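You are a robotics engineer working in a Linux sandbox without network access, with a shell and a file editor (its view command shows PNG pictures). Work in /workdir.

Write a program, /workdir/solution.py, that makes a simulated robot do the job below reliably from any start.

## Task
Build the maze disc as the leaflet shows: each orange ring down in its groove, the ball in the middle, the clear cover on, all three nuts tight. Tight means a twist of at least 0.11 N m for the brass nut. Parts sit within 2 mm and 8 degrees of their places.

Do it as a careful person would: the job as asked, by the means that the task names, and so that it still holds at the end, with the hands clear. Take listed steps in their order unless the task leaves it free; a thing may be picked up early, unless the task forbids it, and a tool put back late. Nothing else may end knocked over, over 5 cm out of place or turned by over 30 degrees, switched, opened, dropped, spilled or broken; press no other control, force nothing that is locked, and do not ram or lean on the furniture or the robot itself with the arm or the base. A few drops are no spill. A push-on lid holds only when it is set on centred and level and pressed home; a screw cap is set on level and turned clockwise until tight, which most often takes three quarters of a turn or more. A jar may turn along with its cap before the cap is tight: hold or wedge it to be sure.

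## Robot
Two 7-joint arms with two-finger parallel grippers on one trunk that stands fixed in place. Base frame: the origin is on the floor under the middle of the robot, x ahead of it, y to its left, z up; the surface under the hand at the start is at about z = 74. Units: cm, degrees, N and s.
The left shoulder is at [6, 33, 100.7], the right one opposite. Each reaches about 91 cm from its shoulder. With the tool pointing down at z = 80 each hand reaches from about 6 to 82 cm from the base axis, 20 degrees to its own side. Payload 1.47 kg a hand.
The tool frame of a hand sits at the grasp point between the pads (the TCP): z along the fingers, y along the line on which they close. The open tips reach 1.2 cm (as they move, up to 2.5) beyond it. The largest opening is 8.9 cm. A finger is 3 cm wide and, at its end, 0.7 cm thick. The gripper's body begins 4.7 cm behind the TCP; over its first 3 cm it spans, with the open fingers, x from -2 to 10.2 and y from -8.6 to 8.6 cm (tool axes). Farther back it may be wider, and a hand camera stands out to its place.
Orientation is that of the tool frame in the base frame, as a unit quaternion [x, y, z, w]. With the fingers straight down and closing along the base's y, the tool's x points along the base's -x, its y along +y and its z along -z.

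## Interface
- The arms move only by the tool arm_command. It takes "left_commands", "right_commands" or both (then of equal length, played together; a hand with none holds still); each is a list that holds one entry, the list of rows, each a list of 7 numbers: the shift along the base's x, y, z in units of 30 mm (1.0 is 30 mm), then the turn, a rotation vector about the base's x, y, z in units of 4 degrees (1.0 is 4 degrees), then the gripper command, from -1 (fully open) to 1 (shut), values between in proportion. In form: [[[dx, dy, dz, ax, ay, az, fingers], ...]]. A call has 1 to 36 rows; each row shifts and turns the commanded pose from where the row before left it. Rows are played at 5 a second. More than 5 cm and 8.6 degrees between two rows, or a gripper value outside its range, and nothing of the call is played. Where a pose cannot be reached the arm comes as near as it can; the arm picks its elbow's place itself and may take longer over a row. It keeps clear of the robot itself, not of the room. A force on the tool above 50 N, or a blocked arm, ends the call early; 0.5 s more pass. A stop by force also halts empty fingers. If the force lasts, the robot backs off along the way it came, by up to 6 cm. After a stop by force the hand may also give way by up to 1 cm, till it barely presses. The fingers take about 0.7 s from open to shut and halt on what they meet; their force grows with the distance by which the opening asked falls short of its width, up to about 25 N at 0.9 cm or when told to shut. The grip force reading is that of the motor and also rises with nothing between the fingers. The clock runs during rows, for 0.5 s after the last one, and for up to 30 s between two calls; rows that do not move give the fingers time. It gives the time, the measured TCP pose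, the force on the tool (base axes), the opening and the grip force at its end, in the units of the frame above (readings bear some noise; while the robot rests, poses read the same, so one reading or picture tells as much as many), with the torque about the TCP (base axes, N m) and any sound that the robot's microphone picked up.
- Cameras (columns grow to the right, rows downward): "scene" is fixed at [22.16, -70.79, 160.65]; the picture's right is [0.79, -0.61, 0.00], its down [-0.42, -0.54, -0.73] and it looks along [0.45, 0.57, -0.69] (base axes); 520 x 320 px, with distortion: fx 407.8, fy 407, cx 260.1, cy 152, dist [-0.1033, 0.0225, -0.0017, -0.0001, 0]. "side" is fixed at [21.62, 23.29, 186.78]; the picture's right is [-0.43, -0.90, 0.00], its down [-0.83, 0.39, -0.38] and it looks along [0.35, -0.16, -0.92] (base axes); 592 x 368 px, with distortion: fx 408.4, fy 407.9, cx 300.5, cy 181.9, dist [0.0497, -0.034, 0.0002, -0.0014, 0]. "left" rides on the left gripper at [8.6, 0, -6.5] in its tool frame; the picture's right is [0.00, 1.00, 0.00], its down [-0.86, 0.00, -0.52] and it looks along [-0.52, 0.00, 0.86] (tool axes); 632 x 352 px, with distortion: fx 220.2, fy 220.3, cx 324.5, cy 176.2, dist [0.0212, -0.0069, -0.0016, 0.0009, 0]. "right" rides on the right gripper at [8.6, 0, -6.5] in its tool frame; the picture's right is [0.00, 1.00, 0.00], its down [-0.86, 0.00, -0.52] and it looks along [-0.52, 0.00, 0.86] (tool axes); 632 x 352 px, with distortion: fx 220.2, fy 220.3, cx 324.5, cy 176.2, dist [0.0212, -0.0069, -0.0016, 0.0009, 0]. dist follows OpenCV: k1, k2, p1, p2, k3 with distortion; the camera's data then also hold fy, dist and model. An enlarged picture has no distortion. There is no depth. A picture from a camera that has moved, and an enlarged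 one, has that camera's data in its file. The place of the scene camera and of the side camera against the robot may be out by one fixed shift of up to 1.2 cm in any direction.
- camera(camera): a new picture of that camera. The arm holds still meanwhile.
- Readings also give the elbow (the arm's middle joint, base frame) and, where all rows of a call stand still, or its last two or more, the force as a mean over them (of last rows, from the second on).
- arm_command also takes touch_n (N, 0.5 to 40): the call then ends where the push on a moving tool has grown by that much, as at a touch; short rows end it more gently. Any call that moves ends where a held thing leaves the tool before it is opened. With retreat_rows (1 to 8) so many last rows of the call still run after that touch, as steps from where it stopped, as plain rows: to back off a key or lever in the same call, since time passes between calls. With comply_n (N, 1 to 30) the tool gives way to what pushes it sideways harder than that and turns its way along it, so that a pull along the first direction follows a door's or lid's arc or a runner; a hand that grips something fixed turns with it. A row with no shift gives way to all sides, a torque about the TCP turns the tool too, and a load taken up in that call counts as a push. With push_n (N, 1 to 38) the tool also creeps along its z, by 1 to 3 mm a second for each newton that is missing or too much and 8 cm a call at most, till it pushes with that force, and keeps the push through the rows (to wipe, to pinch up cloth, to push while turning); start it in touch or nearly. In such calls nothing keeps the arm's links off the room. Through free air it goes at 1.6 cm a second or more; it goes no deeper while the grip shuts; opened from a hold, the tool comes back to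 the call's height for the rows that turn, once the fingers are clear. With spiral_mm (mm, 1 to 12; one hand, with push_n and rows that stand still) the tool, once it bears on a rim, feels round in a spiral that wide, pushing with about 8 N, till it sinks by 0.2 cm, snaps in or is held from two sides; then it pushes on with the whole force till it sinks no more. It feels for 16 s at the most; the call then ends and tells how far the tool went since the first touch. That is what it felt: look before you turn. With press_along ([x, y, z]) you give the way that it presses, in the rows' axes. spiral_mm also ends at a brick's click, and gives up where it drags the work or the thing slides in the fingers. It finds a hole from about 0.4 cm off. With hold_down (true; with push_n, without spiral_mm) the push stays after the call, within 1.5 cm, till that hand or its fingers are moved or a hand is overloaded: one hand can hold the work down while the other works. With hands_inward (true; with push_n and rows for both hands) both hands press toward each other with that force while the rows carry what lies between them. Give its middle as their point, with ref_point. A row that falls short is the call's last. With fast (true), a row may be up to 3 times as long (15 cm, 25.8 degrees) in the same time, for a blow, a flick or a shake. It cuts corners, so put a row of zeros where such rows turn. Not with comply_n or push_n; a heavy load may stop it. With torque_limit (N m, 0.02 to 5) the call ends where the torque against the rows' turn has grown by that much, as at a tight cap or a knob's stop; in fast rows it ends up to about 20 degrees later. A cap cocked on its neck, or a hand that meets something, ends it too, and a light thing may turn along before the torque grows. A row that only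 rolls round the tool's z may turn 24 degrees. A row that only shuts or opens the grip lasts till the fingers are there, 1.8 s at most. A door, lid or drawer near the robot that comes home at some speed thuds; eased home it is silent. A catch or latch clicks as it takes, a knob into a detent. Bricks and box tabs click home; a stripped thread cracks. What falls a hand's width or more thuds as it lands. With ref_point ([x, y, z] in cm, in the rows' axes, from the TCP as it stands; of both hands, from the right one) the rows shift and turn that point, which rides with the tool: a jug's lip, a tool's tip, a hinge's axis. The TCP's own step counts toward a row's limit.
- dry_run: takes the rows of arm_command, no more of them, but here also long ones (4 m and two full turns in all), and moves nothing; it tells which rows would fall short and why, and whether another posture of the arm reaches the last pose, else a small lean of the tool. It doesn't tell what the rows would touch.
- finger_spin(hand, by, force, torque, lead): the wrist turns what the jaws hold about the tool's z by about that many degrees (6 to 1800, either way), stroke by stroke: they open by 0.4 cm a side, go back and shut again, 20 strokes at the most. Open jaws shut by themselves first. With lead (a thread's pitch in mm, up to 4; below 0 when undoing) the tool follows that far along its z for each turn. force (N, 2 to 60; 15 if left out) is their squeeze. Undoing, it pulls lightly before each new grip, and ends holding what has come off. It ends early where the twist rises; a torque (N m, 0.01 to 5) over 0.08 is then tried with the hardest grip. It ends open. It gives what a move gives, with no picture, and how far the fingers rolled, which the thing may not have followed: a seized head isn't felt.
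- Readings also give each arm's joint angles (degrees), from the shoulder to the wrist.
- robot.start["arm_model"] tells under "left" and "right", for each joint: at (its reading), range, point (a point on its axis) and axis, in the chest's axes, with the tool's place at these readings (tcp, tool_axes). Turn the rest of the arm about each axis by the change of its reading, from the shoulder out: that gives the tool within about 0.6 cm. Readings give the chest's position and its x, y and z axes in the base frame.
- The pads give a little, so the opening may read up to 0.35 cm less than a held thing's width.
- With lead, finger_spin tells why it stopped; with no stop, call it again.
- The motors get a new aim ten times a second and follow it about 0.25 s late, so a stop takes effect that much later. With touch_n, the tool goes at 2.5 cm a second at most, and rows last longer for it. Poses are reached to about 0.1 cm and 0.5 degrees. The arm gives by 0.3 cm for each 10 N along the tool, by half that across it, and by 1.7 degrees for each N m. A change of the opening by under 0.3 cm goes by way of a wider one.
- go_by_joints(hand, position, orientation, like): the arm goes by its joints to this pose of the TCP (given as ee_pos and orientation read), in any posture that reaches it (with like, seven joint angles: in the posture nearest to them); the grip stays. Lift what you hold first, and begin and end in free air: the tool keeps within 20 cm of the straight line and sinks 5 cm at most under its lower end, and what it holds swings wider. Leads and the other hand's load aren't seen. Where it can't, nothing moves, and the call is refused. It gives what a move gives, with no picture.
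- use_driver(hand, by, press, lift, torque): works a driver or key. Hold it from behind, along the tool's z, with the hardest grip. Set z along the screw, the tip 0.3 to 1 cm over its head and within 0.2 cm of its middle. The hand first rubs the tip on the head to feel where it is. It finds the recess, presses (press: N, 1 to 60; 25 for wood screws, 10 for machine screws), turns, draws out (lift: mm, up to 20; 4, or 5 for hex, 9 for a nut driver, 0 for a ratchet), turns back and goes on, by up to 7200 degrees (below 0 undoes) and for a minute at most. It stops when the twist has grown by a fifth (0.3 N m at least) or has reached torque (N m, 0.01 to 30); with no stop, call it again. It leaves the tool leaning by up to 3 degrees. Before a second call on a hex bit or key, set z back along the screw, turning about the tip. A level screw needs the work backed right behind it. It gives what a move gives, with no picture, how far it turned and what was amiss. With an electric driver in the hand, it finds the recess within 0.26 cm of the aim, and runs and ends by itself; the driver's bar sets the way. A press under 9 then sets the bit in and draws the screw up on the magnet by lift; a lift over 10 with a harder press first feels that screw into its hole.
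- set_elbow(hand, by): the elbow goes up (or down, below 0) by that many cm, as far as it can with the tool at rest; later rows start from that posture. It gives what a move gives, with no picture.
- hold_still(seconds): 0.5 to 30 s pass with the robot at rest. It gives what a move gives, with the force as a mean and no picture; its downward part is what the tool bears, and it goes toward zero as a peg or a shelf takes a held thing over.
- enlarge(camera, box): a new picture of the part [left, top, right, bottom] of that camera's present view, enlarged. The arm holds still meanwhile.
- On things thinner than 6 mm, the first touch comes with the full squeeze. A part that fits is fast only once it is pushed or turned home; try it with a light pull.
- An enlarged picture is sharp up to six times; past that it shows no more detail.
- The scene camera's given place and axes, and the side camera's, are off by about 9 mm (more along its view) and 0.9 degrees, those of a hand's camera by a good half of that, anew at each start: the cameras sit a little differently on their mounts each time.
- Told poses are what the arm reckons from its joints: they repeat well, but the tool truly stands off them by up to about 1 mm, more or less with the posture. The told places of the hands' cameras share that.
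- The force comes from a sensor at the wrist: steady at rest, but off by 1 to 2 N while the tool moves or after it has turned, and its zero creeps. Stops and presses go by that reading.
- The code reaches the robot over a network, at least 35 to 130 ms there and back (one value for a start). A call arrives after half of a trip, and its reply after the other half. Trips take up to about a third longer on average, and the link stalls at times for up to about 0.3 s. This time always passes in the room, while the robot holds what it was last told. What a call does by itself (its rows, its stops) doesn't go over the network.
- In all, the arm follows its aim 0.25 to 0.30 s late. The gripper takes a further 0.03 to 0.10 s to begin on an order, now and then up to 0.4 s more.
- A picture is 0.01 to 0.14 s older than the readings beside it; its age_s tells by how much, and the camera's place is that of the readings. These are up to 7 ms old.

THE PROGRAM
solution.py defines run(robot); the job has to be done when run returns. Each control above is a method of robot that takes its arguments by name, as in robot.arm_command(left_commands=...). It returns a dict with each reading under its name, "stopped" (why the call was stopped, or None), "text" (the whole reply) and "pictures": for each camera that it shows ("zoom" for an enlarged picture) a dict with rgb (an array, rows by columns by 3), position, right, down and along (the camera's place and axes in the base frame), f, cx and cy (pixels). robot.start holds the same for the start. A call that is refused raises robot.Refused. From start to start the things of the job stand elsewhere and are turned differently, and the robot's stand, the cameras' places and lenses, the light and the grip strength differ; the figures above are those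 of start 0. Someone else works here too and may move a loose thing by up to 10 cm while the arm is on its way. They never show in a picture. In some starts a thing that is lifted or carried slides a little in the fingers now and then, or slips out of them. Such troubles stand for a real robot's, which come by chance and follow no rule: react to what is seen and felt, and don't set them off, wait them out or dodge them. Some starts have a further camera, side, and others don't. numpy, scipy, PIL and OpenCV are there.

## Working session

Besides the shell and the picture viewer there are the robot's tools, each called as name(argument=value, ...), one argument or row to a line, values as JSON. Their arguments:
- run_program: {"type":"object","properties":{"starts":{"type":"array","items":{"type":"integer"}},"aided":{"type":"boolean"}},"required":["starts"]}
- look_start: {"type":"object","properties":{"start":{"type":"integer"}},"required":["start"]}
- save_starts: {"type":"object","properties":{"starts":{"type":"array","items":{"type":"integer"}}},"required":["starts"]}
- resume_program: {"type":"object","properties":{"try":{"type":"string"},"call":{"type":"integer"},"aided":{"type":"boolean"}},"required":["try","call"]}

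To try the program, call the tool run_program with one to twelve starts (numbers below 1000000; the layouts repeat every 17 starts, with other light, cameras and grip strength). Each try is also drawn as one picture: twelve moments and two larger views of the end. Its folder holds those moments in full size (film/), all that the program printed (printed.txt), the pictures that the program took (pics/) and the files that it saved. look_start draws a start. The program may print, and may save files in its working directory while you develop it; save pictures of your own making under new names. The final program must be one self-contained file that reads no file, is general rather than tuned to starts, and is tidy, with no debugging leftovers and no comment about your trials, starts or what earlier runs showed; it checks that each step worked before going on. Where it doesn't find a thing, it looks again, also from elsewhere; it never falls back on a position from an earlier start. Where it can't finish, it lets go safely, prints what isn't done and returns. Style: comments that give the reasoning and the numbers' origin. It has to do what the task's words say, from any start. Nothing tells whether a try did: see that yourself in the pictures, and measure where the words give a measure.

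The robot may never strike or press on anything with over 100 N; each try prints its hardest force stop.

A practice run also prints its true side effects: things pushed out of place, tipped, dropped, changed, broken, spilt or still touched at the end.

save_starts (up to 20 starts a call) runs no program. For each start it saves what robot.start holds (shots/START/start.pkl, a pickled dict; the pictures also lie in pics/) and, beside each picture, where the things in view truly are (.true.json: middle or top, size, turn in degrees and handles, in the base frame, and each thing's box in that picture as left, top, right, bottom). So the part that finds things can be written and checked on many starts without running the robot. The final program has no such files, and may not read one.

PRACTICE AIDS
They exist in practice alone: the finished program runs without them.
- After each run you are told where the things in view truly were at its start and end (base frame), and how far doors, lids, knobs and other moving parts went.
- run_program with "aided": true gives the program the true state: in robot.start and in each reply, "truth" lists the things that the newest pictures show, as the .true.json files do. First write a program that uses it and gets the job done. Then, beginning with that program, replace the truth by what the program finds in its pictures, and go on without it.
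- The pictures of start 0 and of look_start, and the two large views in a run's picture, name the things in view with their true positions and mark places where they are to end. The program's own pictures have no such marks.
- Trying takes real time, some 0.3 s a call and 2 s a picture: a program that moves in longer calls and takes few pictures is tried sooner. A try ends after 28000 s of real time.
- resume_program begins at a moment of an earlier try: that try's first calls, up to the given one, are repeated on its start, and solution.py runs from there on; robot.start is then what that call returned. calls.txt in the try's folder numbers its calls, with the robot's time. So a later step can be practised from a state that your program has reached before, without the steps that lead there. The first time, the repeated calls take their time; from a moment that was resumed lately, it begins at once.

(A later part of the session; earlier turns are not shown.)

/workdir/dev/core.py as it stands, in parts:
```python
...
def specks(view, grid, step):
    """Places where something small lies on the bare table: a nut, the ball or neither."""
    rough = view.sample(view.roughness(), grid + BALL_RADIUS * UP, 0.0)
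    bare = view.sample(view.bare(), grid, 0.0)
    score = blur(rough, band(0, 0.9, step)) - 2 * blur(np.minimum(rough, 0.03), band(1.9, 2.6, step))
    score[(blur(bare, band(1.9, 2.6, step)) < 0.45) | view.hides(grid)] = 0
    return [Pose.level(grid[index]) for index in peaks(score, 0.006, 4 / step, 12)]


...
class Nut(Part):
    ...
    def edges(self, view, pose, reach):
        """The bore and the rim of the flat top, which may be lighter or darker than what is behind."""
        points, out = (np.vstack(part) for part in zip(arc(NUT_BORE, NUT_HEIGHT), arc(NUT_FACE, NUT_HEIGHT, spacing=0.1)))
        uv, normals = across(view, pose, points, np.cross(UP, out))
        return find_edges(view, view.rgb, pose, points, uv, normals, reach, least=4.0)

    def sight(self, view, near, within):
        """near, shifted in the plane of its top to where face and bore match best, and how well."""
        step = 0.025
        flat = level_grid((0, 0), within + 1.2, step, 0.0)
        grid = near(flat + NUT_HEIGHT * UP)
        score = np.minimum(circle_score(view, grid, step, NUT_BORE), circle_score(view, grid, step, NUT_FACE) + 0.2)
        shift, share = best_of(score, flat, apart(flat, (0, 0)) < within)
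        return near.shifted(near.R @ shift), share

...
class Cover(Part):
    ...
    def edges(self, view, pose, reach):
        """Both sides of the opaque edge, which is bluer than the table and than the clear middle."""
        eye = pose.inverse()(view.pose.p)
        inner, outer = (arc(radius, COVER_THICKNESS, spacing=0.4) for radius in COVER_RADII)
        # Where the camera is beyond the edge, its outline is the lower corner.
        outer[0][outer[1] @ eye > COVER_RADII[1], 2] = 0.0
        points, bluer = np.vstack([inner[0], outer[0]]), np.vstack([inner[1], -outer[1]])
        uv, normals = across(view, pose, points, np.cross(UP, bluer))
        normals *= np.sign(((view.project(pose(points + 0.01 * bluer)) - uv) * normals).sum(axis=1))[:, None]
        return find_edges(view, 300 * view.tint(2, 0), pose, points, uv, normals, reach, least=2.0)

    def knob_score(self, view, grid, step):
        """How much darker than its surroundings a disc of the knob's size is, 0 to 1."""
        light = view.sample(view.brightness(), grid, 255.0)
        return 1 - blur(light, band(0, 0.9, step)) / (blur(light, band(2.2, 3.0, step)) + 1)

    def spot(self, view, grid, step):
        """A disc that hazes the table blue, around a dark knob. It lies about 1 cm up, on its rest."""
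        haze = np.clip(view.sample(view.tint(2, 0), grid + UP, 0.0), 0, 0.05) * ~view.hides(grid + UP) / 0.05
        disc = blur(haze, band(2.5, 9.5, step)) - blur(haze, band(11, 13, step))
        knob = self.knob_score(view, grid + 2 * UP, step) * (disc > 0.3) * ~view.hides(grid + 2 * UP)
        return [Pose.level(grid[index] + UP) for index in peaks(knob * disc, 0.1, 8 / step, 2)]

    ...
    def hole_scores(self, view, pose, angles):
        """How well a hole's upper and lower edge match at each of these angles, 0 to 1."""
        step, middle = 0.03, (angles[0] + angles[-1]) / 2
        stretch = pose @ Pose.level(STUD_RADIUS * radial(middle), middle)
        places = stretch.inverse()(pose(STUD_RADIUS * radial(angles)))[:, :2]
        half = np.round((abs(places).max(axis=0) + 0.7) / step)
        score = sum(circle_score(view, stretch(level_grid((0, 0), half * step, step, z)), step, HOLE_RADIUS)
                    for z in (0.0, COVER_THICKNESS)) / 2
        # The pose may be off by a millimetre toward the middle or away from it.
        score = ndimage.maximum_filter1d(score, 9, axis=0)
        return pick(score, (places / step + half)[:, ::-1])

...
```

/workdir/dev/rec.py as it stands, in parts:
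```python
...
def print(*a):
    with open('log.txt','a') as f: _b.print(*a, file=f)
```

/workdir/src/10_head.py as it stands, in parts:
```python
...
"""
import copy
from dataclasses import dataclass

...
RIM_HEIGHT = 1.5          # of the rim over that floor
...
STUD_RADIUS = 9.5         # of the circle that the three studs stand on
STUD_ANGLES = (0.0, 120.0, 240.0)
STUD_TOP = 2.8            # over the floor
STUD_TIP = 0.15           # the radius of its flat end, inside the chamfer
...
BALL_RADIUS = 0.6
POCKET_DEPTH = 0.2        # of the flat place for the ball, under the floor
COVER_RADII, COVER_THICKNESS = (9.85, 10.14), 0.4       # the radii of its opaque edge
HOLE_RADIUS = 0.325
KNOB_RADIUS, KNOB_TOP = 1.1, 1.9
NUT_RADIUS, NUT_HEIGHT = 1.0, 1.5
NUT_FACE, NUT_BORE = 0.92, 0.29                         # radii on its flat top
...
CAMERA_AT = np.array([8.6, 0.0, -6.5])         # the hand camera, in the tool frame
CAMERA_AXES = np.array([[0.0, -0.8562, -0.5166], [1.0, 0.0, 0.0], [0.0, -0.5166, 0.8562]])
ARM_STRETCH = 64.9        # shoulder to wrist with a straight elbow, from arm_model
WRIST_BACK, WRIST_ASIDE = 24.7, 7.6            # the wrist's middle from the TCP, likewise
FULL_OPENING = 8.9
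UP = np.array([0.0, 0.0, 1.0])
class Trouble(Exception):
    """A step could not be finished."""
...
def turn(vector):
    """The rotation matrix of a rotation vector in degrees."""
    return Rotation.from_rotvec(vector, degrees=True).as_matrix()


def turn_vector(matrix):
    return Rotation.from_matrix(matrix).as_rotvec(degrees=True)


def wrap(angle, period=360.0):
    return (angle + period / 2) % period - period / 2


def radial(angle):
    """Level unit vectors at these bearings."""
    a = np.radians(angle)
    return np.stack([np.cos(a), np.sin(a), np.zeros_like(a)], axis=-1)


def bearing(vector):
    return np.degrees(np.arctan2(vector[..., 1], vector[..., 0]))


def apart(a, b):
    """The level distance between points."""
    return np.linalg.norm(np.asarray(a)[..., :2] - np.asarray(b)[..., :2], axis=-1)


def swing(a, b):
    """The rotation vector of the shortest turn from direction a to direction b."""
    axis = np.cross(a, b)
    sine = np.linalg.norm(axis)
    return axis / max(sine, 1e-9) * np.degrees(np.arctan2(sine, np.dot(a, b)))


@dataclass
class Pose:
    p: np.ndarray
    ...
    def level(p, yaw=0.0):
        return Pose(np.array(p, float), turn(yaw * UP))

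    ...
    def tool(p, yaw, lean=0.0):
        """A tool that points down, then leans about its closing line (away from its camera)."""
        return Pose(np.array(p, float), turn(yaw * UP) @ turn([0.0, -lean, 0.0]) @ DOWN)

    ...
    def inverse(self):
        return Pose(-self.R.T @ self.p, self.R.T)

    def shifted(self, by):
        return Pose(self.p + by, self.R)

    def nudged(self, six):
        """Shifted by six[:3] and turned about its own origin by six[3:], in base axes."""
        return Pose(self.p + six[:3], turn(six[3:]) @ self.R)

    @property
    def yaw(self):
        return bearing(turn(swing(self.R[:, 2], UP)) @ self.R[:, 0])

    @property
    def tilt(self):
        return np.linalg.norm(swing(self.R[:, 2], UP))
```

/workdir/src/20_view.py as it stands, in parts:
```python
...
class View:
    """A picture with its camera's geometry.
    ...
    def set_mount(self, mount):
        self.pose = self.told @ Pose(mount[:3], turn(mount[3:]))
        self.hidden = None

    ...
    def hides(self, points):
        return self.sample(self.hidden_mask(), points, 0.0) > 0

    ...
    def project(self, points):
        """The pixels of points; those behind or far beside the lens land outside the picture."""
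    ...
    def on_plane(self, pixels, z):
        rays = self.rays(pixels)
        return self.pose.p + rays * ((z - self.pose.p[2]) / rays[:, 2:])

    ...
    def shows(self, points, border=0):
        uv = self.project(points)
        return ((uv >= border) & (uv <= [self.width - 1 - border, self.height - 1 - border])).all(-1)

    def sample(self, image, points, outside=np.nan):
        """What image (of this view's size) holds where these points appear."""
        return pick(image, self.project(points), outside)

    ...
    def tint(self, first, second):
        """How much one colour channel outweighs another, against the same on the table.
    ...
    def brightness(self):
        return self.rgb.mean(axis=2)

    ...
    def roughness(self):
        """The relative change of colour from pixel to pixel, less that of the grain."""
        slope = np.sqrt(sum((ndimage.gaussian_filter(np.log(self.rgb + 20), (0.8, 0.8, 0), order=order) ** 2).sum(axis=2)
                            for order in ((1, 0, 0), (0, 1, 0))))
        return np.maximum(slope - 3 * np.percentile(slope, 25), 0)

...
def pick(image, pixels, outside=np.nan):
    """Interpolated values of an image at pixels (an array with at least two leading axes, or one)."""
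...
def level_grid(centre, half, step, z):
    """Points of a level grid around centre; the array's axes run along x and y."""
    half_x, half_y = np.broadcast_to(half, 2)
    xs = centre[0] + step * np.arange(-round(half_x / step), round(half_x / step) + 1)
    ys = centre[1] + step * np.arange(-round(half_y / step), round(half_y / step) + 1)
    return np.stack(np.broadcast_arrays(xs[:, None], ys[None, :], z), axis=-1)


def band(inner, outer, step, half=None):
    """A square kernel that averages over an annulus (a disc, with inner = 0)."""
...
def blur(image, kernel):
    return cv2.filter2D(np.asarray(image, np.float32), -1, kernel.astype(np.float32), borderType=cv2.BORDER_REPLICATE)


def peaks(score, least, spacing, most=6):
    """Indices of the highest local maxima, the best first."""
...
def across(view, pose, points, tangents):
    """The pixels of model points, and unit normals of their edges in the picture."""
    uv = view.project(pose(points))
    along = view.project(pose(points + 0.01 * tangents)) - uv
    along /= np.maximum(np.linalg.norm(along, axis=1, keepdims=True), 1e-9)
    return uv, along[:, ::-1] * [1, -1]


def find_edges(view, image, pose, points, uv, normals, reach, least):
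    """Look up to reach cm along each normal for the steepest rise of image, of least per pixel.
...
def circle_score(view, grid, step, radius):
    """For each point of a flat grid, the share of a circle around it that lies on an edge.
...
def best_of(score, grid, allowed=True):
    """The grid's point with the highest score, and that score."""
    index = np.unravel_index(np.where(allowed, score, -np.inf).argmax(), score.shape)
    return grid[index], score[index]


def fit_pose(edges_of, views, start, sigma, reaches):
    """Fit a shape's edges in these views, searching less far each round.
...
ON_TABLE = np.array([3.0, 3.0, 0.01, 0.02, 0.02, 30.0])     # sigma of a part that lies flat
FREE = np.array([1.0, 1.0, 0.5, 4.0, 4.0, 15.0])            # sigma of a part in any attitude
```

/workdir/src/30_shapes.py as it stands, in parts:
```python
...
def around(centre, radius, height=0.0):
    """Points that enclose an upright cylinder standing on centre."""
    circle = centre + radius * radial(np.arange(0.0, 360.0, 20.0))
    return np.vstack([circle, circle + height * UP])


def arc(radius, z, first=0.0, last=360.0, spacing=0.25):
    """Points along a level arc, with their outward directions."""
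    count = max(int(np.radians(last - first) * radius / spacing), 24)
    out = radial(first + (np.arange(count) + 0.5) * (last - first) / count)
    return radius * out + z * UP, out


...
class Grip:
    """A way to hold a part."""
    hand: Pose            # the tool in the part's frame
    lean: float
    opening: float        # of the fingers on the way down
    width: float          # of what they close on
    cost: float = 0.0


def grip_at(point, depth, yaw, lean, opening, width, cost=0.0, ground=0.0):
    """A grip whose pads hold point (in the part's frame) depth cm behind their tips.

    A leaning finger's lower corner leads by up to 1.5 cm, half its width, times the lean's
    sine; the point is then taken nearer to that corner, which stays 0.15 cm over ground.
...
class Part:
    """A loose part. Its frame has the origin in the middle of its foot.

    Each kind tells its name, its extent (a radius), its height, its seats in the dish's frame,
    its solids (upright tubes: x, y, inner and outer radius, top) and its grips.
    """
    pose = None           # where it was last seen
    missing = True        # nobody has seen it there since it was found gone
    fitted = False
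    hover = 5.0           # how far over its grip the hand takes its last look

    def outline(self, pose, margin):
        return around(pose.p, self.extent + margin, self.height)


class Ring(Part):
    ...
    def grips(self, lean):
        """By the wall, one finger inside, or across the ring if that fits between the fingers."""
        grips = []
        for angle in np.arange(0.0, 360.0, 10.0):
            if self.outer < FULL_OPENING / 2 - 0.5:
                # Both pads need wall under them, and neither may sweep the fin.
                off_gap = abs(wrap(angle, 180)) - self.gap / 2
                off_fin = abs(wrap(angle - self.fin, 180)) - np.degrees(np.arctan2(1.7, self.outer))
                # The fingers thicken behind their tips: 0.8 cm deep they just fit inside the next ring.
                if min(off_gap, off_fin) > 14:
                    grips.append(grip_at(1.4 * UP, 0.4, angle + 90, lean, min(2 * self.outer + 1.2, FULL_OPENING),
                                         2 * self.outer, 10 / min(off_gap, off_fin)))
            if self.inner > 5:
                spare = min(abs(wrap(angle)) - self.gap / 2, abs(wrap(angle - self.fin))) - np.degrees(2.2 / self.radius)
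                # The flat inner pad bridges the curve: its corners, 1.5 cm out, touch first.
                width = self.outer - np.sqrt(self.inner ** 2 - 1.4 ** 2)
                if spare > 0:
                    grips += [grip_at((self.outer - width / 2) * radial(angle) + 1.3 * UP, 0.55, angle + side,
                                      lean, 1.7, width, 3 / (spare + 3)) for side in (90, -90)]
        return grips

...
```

```bash
cd /workdir && cat > src/40_arm.py <<'E'
# --------------------------------------------------------------------------------- arms
class Link:
    """The connection to the robot; it keeps the newest readings."""

    def __init__(self, robot):
        self.robot, self.readings = robot, robot.start

    def call(self, control, **arguments):
        try:
            reply = getattr(self.robot, control)(**arguments)
        except self.robot.Refused as refusal:
            raise Trouble(f"{control} was refused: {refusal}") from refusal
        if "left_ee_pos" in reply:
            self.readings = reply
        return reply


class Arm:
    """One arm with its gripper and camera.

    Every move counts from the measured pose, so repeating it takes out the servo's error.
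    """

    def __init__(self, link, side):
        self.link, self.side = link, side
        self.sign = 1 if side == "left" else -1
        start = link.robot.start
        self.shoulder = (np.array(start["chest position"])
                         + np.array(start["arm_model"][side]["point"][0]) @ np.array(start["chest axes"]))
        self.lens = View(start["pictures"][side])
        self.mount, self.calibrated = np.zeros(6), False
        self.fingers = -1.0       # the gripper command
        self.load = None

    def reading(self, name):
        return self.link.readings[f"{self.side}_{name}"]

    @property
    def pose(self):
        return Pose(np.array(self.reading("ee_pos")),
                    Rotation.from_quat(self.reading("orientation")).as_matrix())

    @property
    def opening(self):
        return self.reading("finger_gap")

    # ---- what it can reach
    def slack(self, pose):
        """How many cm the arm could stretch beyond this pose."""
        axis = pose.R[:, 2]
        out = pose.p - WRIST_BACK * axis - self.shoulder
        aside = out - (out @ axis) * axis
        return ARM_STRETCH - np.linalg.norm(out - WRIST_ASIDE * aside / np.linalg.norm(aside))

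    def yaw_for(self, point, winding):
        return bearing(point - self.shoulder) + self.sign * winding

    def winding(self, pose):
        """The wrist's roll, 0 to 360, from the camera facing the shoulder. Its stops lie at both ends."""
        return self.sign * (bearing(-upright(pose.R)[:, 0]) - bearing(pose.p - self.shoulder)) % 360

    def wound(self):
        """The present winding. Near the stops only the last joint tells which end it is at."""
        last_joint = self.reading("joint angles")[6] + 180
        return last_joint + wrap(self.winding(self.pose) - last_joint)

    def facing(self, point, distance, winding, lean=0.0):
        """The tool pose that puts point on the camera's axis, that far from the lens."""
        pose = Pose.tool(point, self.yaw_for(point, winding), lean)
        return pose.shifted(-pose.R @ (CAMERA_AT + distance * CAMERA_AXES[:, 2]))

    # ---- moving
    def path(self, start, wound, target, step):
        """Poses from start to target, step cm and 8 degrees apart at most (a row allows 8.6).

        The wrist rolls the way that stays off its stops. The line bends around the shoulder,
        where the arm would have to fold so far that its elbow swings over.
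        """
        leans = [turn_vector(upright(pose.R).T @ pose.R) for pose in (start, target)]
        roll, length = self.winding(target) - wound, np.linalg.norm(target.p - start.p)
        nearest = min(48, apart(start.p, self.shoulder), apart(target.p, self.shoulder))
        degrees = abs(roll) + np.linalg.norm(leans[1] - leans[0]) + 1.2 * np.degrees(length / nearest)
        count, poses = int(np.ceil(max(length / step, degrees / 8, 1))), []
        for share in np.arange(1, count + 1) / count:
            p = start.p + share * (target.p - start.p)
            p = p + max(nearest - apart(p, self.shoulder), 0) * radial(bearing(p - self.shoulder))
            down = Pose.tool(p, self.yaw_for(p, wound + share * roll))
            poses.append(Pose(p, down.R @ turn(leans[0] + share * (leans[1] - leans[0]))))
        return poses

    def play(self, steps, **options):
        """Play steps of six numbers, in cm and degrees. Returns why they ended early, or None."""
        rows = [[*map(float, np.divide(step, [3, 3, 3, 4, 4, 4])), self.fingers] for step in steps]
        for first in range(0, len(rows), 36):
            reply = self.link.call("arm_command", **{f"{self.side}_commands": [rows[first:first + 36]]}, **options)
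            why = reply["stopped"] or next((f"{key}: {reply[key]}" for key in reply if "out of reach" in key), None)
            if why:
                return why
        return None

    def go(self, *targets, step=3.0):
        """Move through the targets. The arm follows 0.3 s late, so it rests for two rows at each."""
        poses, wound = [self.pose], self.wound()
        for target in targets:
            if target is targets[-1] or np.linalg.norm(poses[-1].error_to(target)) > 0.3:
                poses += self.path(poses[-1], wound, target, step) + [target] * 2
                wound = self.winding(target)
        why = self.play([before.error_to(after) for before, after in zip(poses, poses[1:-1])])
        if why or np.linalg.norm(self.pose.p - targets[-1].p) > 1.0:
            raise Trouble(f"the {self.side} hand did not get to its aim ({why})")

    def settle(self, target):
        """Go to target as exactly as the readings show: to 0.3 mm and 0.2 degrees."""
        errors = []  #D
        for _ in range(6):
            self.go(target, step=1.0)
            error = self.pose.error_to(target)
            errors.append(f"{10*np.linalg.norm(error[:3]):.2f}/{np.linalg.norm(error[3:]):.2f}")  #D
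            if np.linalg.norm(error[:3]) < 0.03 and np.linalg.norm(error[3:]) < 0.2:
                break
        print("      settle", *errors)  #D

    def lower(self, depth, newtons, step=0.2):
        """Creep down by depth, or till something pushes back. True if something did."""
        count = int(np.ceil(max(depth, step) / step))
        why = self.play([[0, 0, -depth / count, 0, 0, 0]] * count, touch_n=newtons)
        if why and "as much as was asked" not in why:
            raise Trouble(f"the {self.side} hand was stopped ({why})")
        return why is not None

    def set_fingers(self, opening, wait=True):
        """Without waiting, they move during the next rows."""
        self.fingers = float(np.clip(1 - 2 * opening / FULL_OPENING, -1, 1))
        if wait:
            self.play(np.zeros((3, 6)))

    def raise_elbow(self):
        """Bring the elbow back over the line from shoulder to hand, where all joints have room."""
        pose = self.pose
        like = [-self.sign * bearing(pose.p - self.shoulder), 20, 0, 100, 0, 70, self.wound() - 180]
        with contextlib.suppress(Trouble):      # refused: the arm can go on as it is
            self.link.call("go_by_joints", hand=self.side, position=pose.p.tolist(),
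                           orientation=self.reading("orientation"), like=[float(angle) for angle in like])

    # ---- seeing
    def look(self):
        picture = self.link.call("camera", camera=self.side)["pictures"][self.side]
        return View(picture, self.mount, self.opening)

    def look_at(self, *points):
        """A picture enlarged (six times at most: more shows no more) to just hold these points."""
        self.lens.told = self.pose @ Pose(CAMERA_AT, CAMERA_AXES)
        self.lens.set_mount(self.mount)
        size = np.array([self.lens.width, self.lens.height])
        uv = np.clip(self.lens.project(np.vstack(points)), 0, size)
        share = max(((uv.max(axis=0) - uv.min(axis=0)) / size).max(), 1 / 6)
        if share > 0.9:
            return self.look()
        half = share * size / 2
        middle = np.clip((uv.max(axis=0) + uv.min(axis=0)) / 2, half, size - half)
        box = [int(round(side)) for side in (*middle - half, *middle + half)]
        picture = self.link.call("enlarge", camera=self.side, box=box)["pictures"]["zoom"]
        return View(picture, self.mount, self.opening)


E
python3 - <<'E'
import re
p='/workdir/src/10_head.py'; s=open(p).read()
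s=s.replace("import copy\n","import contextlib\nimport copy\n")
s=s.replace('''@dataclass
class Pose:''','''def upright(axes):
    """A tool's axes, swung so that it points straight down."""
    return turn(swing(axes[:, 2], -UP)) @ axes


@dataclass
class Pose:''')
s=s.replace('''    @property
    def yaw(self):''','''    def error_to(self, other):
        """The six numbers that nudge this pose into the other."""
        return np.r_[other.p - self.p, turn_vector(other.R @ self.R.T)]

    def at_height(self, z):
        return self.shifted((z - self.p[2]) * UP)

    @property
    def yaw(self):''')
s=s.replace("ARM_STRETCH = 64.9 ","CAMERA_SLANT = 31.1       # degrees between its view and the fingers\nARM_STRETCH = 64.9 ")
open(p,'w').write(s)

p='/workdir/src/30_shapes.py'; s=open(p).read()
s=s.replace('''    pose = None           # where it was last seen
    missing = True        # nobody has seen it there since it was found gone
    fitted = False
    hover = 5.0           # how far over its grip the hand takes its last look

    def outline(self, pose, margin):
        return around(pose.p, self.extent + margin, self.height)
''','''    pose = None           # where it was last seen
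    home = None           # where it last lay outside the dish
    missing = True        # it has not been seen yet, or not since it was found gone
    fitted = False
    failed_grips = ()     # hand poses from which it could not be taken

    def outline(self, pose, margin):
        return around(pose.p, self.extent + margin, self.height)
''')
s=s.replace('''    width: float          # of what they close on
    cost: float = 0.0
''','''    width: float          # of what they close on
    cost: float = 0.0

    @property
    def narrow(self):
        """The opening between the rings. The gripper makes a change under 0.3 cm by way of a wider one."""
        return self.width + 0.4
''')
s=s.replace('''            if self.inner > 5:
''','''            if self.inner > 3:
''')
s=s.replace('''                                      lean, 1.7, width, 3 / (spare + 3)) for side in (90, -90)]''','''                                      lean, width + 1.2, width, 3 / (spare + 3) + 3 * (self.inner < 4))
                              for side in (90, -90)]''')
open(p,'w').write(s)
E
cat > src/35_parts.py <<'E'
def specks(view, grid, step):
    """Places where something small lies on the bare table: a nut, the ball or neither."""
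    rough = view.sample(view.roughness(), grid + BALL_RADIUS * UP, 0.0)
    bare = view.sample(view.bare(), grid, 0.0)
    score = (ndimage.gaussian_filter(rough, 0.7 / step)
             - 2 * blur(np.minimum(rough, 0.03), band(1.9, 2.6, step)))
    score[(blur(bare, band(1.9, 2.6, step)) < 0.45) | view.hides(grid)] = 0
    return [Pose.level(grid[index]) for index in peaks(score, 0.006, 4 / step, 12)]


class Ball(Part):
    name, extent, height = "ball", BALL_RADIUS, 2 * BALL_RADIUS
    seats = [Pose.level(-POCKET_DEPTH * UP, yaw) for yaw in range(0, 360, 30)]
    solids = [(0, 0, 0, BALL_RADIUS, height)]

    def grips(self, lean):
        return [grip_at(BALL_RADIUS * UP, 0.35, yaw, lean, 2.6, 2 * BALL_RADIUS) for yaw in range(0, 360, 15)]

    def sight(self, view, near, within):
        """The ball's middle, shifted across the line of sight to where its outline is, and how well that shows."""
        middle, step = near(BALL_RADIUS * UP), 0.02 + within / 200
        facing = Pose(middle, turn(swing(UP, (view.pose.p - middle) / np.linalg.norm(view.pose.p - middle))))
        flat = level_grid((0, 0), within + 1, step, 0.0)
        return best_of(circle_score(view, facing(flat), step, BALL_RADIUS), facing(flat), apart(flat, (0, 0)) < within)

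    def measure(self, view, near):
        middle, share = self.sight(view, near, 2.0)
        middle = view.on_plane(view.project(middle), near.p[2] + BALL_RADIUS)[0]
        print("      ball share", share)  #D
        return Pose.level(middle - BALL_RADIUS * UP) if share > 0.5 else None


class Nut(Part):
    extent, height = NUT_RADIUS, NUT_HEIGHT
    solids = [(0, 0, 0, NUT_RADIUS, NUT_HEIGHT)]

    def __init__(self, name, angle):
        self.name, self.stud = name, STUD_RADIUS * radial(angle) + STUD_TOP * UP
        foot = STUD_RADIUS * radial(angle) + (RIM_HEIGHT + COVER_THICKNESS) * UP
        self.seats = [Pose.level(foot, yaw) for yaw in range(0, 360, 30)]

    def grips(self, lean):
        return [grip_at(1.0 * UP, 0.5, yaw, lean, 3.2, 2 * NUT_RADIUS) for yaw in range(0, 360, 15)]

    def edges(self, view, pose, reach):
        """The bore and the rim of the flat top, which may be lighter or darker than what is behind."""
        points, out = (np.vstack(part) for part in zip(arc(NUT_BORE, NUT_HEIGHT), arc(NUT_FACE, NUT_HEIGHT, spacing=0.1)))
        uv, normals = across(view, pose, points, np.cross(UP, out))
        return find_edges(view, view.rgb, pose, points, uv, normals, reach, least=4.0)

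    def sight(self, view, near, within):
        """near, shifted in the plane of its top to where face and bore match best, and how well."""
        step = 0.025
        flat = level_grid((0, 0), within + 1.2, step, 0.0)
        grid = near(flat + NUT_HEIGHT * UP)
        score = np.minimum(circle_score(view, grid, step, NUT_BORE), circle_score(view, grid, step, NUT_FACE) + 0.2)
        shift, share = best_of(score, flat, apart(flat, (0, 0)) < within)
        return near.shifted(near.R @ shift), share

    def measure(self, view, near):
        pose, share = self.sight(view, Pose.level(near.p), 2.0)
        print("      nut share", share)  #D
        return fit_pose(self.edges, [view], pose, ON_TABLE * NO_YAW, (0.06,))[0] if share > 0.55 else None

    def measure_aloft(self, view, near):
        """Its pose at any height and tilt, which the size and shape of its top tell, or None."""
        pose, share = fit_pose(self.edges, [view], self.sight(view, near, 1.0)[0], FREE * NO_YAW, (0.2, 0.12, 0.06, 0.04))
        print("      nut aloft share", share)  #D
        return pose if share > 0.7 else None


class Cover(Part):
    """The clear cover. Once its faint holes have been found, its x runs through one of them."""
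    name, extent, height = "cover", COVER_RADII[1], KNOB_TOP
    seats = [Pose.level(RIM_HEIGHT * UP, angle) for angle in STUD_ANGLES]
    solids = [(0, 0, 0, extent, COVER_THICKNESS), (0, 0, 0, KNOB_RADIUS, KNOB_TOP)]

    def grips(self, lean):
        return [grip_at(1.2 * UP, 0.55, yaw, lean, 4.2, 2 * KNOB_RADIUS, ground=COVER_THICKNESS)
                for yaw in range(0, 360, 15)]

    def edges(self, view, pose, reach):
        """Both sides of the opaque edge, which is bluer than the table and than the clear middle."""
        eye = pose.inverse()(view.pose.p)
        inner, outer = (arc(radius, COVER_THICKNESS, spacing=0.4) for radius in COVER_RADII)
        # Where the camera is beyond the edge, its outline is the lower corner.
        outer[0][outer[1] @ eye > COVER_RADII[1], 2] = 0.0
        points, bluer = np.vstack([inner[0], outer[0]]), np.vstack([inner[1], -outer[1]])
        uv, normals = across(view, pose, points, np.cross(UP, bluer))
        normals *= np.sign(((view.project(pose(points + 0.01 * bluer)) - uv) * normals).sum(axis=1))[:, None]
        return find_edges(view, 300 * view.tint(2, 0), pose, points, uv, normals, reach, least=2.0)

    def knob_score(self, view, grid, step):
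        """How much darker than its surroundings a disc of the knob's size is, 0 to 1."""
        light = view.sample(view.brightness(), grid, 255.0)
        return 1 - blur(light, band(0, 0.9, step)) / (blur(light, band(2.2, 3.0, step)) + 1)

    def spot(self, view, grid, step):
        """A disc that hazes the table blue, around a dark knob. It lies about 1 cm up, on its rest."""
        haze = np.clip(view.sample(view.tint(2, 0), grid + UP, 0.0), 0, 0.05) * ~view.hides(grid + UP) / 0.05
        disc = blur(haze, band(2.5, 9.5, step)) - blur(haze, band(11, 13, step))
        knob = self.knob_score(view, grid + 2 * UP, step) * (disc > 0.3) * ~view.hides(grid + 2 * UP)
        return [Pose.level(grid[index] + UP) for index in peaks(knob * disc, 0.1, 8 / step, 2)]

    def measure(self, view, near):
        """Its pose but for the turn. It may hang off its rest, tilted by some 7 degrees."""
        grid = level_grid(near.p, 5.5, 0.1, near.p[2] + 1.1)
        knob, darkness = best_of(self.knob_score(view, grid, 0.1), grid, (apart(grid, near.p) < 2.5) & ~view.hides(grid))
        start = Pose(knob - 1.1 * UP, near.R)
        pose, share = fit_pose(self.edges, [view], start, 1.5 * FREE * NO_YAW, (1.2, 0.8, 0.4, 0.2, 0.1))
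        print("      cover", darkness, share, pose.p, pose.tilt)  #D
        return pose if darkness > 0.2 and share > 0.5 else None

    def hole_scores(self, view, pose, angles):
        """How well a hole's upper and lower edge match at each of these angles, 0 to 1."""
        step, middle = 0.03, (angles[0] + angles[-1]) / 2
        stretch = pose @ Pose.level(STUD_RADIUS * radial(middle), middle)
        places = stretch.inverse()(pose(STUD_RADIUS * radial(angles)))[:, :2]
        half = np.round((abs(places).max(axis=0) + 0.7) / step)
        score = sum(circle_score(view, stretch(level_grid((0, 0), half * step, step, z)), step, HOLE_RADIUS)
                    for z in (0.0, COVER_THICKNESS)) / 2
        # The pose may be off by half a millimetre toward the middle or away from it.
        score = ndimage.maximum_filter1d(score, 5, axis=0)
        return pick(score, (places / step + half)[:, ::-1])

    def turned(self, arm, pose):
        """The held cover's pose, turned to where its holes are, or None.

        To each side of the fingers the camera sees a third of the rim, and so one hole.
        """
        lens = bearing(pose.inverse()(arm.pose(CAMERA_AT)))
        turns = np.arange(0.0, 120.0, 0.1)
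        total = np.zeros(len(turns))
        for first in round(lens) + np.array([30, 70, 110, -70, -110, -150]):
            angles = first + np.arange(0.0, 40.0, 0.1)
            view = arm.look_at(*[around(place, 0.9) for place in pose(STUD_RADIUS * radial(angles[::21]))])
            # Grain and reflections alone score up to about 0.2.
            total[np.round(angles * 10).astype(int) % len(turns)] += np.maximum(self.hole_scores(view, pose, angles) - 0.2, 0)
        total = ndimage.gaussian_filter1d(total, 3, mode="wrap")
        best = turns[total.argmax()]
        print("      holes", best, total.max(), total[abs(wrap(turns - best, 120)) > 3].max())  #D
        sure = total.max() > 0.15 + 1.5 * total[abs(wrap(turns - best, 120)) > 3].max()
        return pose @ Pose.level((0, 0, 0), best) if sure else None


def find_stud(view, place):
    """Where a stud's flat end shows within 3 mm of place, or None."""
    grid = level_grid(place, 0.6, 0.015, place[2])
    tip, share = best_of(circle_score(view, grid, 0.015, STUD_TIP), grid, apart(grid, place) < 0.3)
    print("      stud", (tip - place) * 10, share)  #D
    return tip if share > 0.55 else None


E
python3 - <<'E'
p='/workdir/src/20_view.py'; s=open(p).read()
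s=s.replace('''FREE = np.array([1.0, 1.0, 0.5, 4.0, 4.0, 15.0])            # sigma of a part in any attitude
''','''FREE = np.array([1.0, 1.0, 0.5, 4.0, 4.0, 15.0])            # sigma of a part in any attitude
NO_YAW = np.array([1.0, 1.0, 1.0, 1.0, 1.0, 0.001])         # a factor on these, for round parts
''')
open(p,'w').write(s)
E
```

```text
(no output)
```

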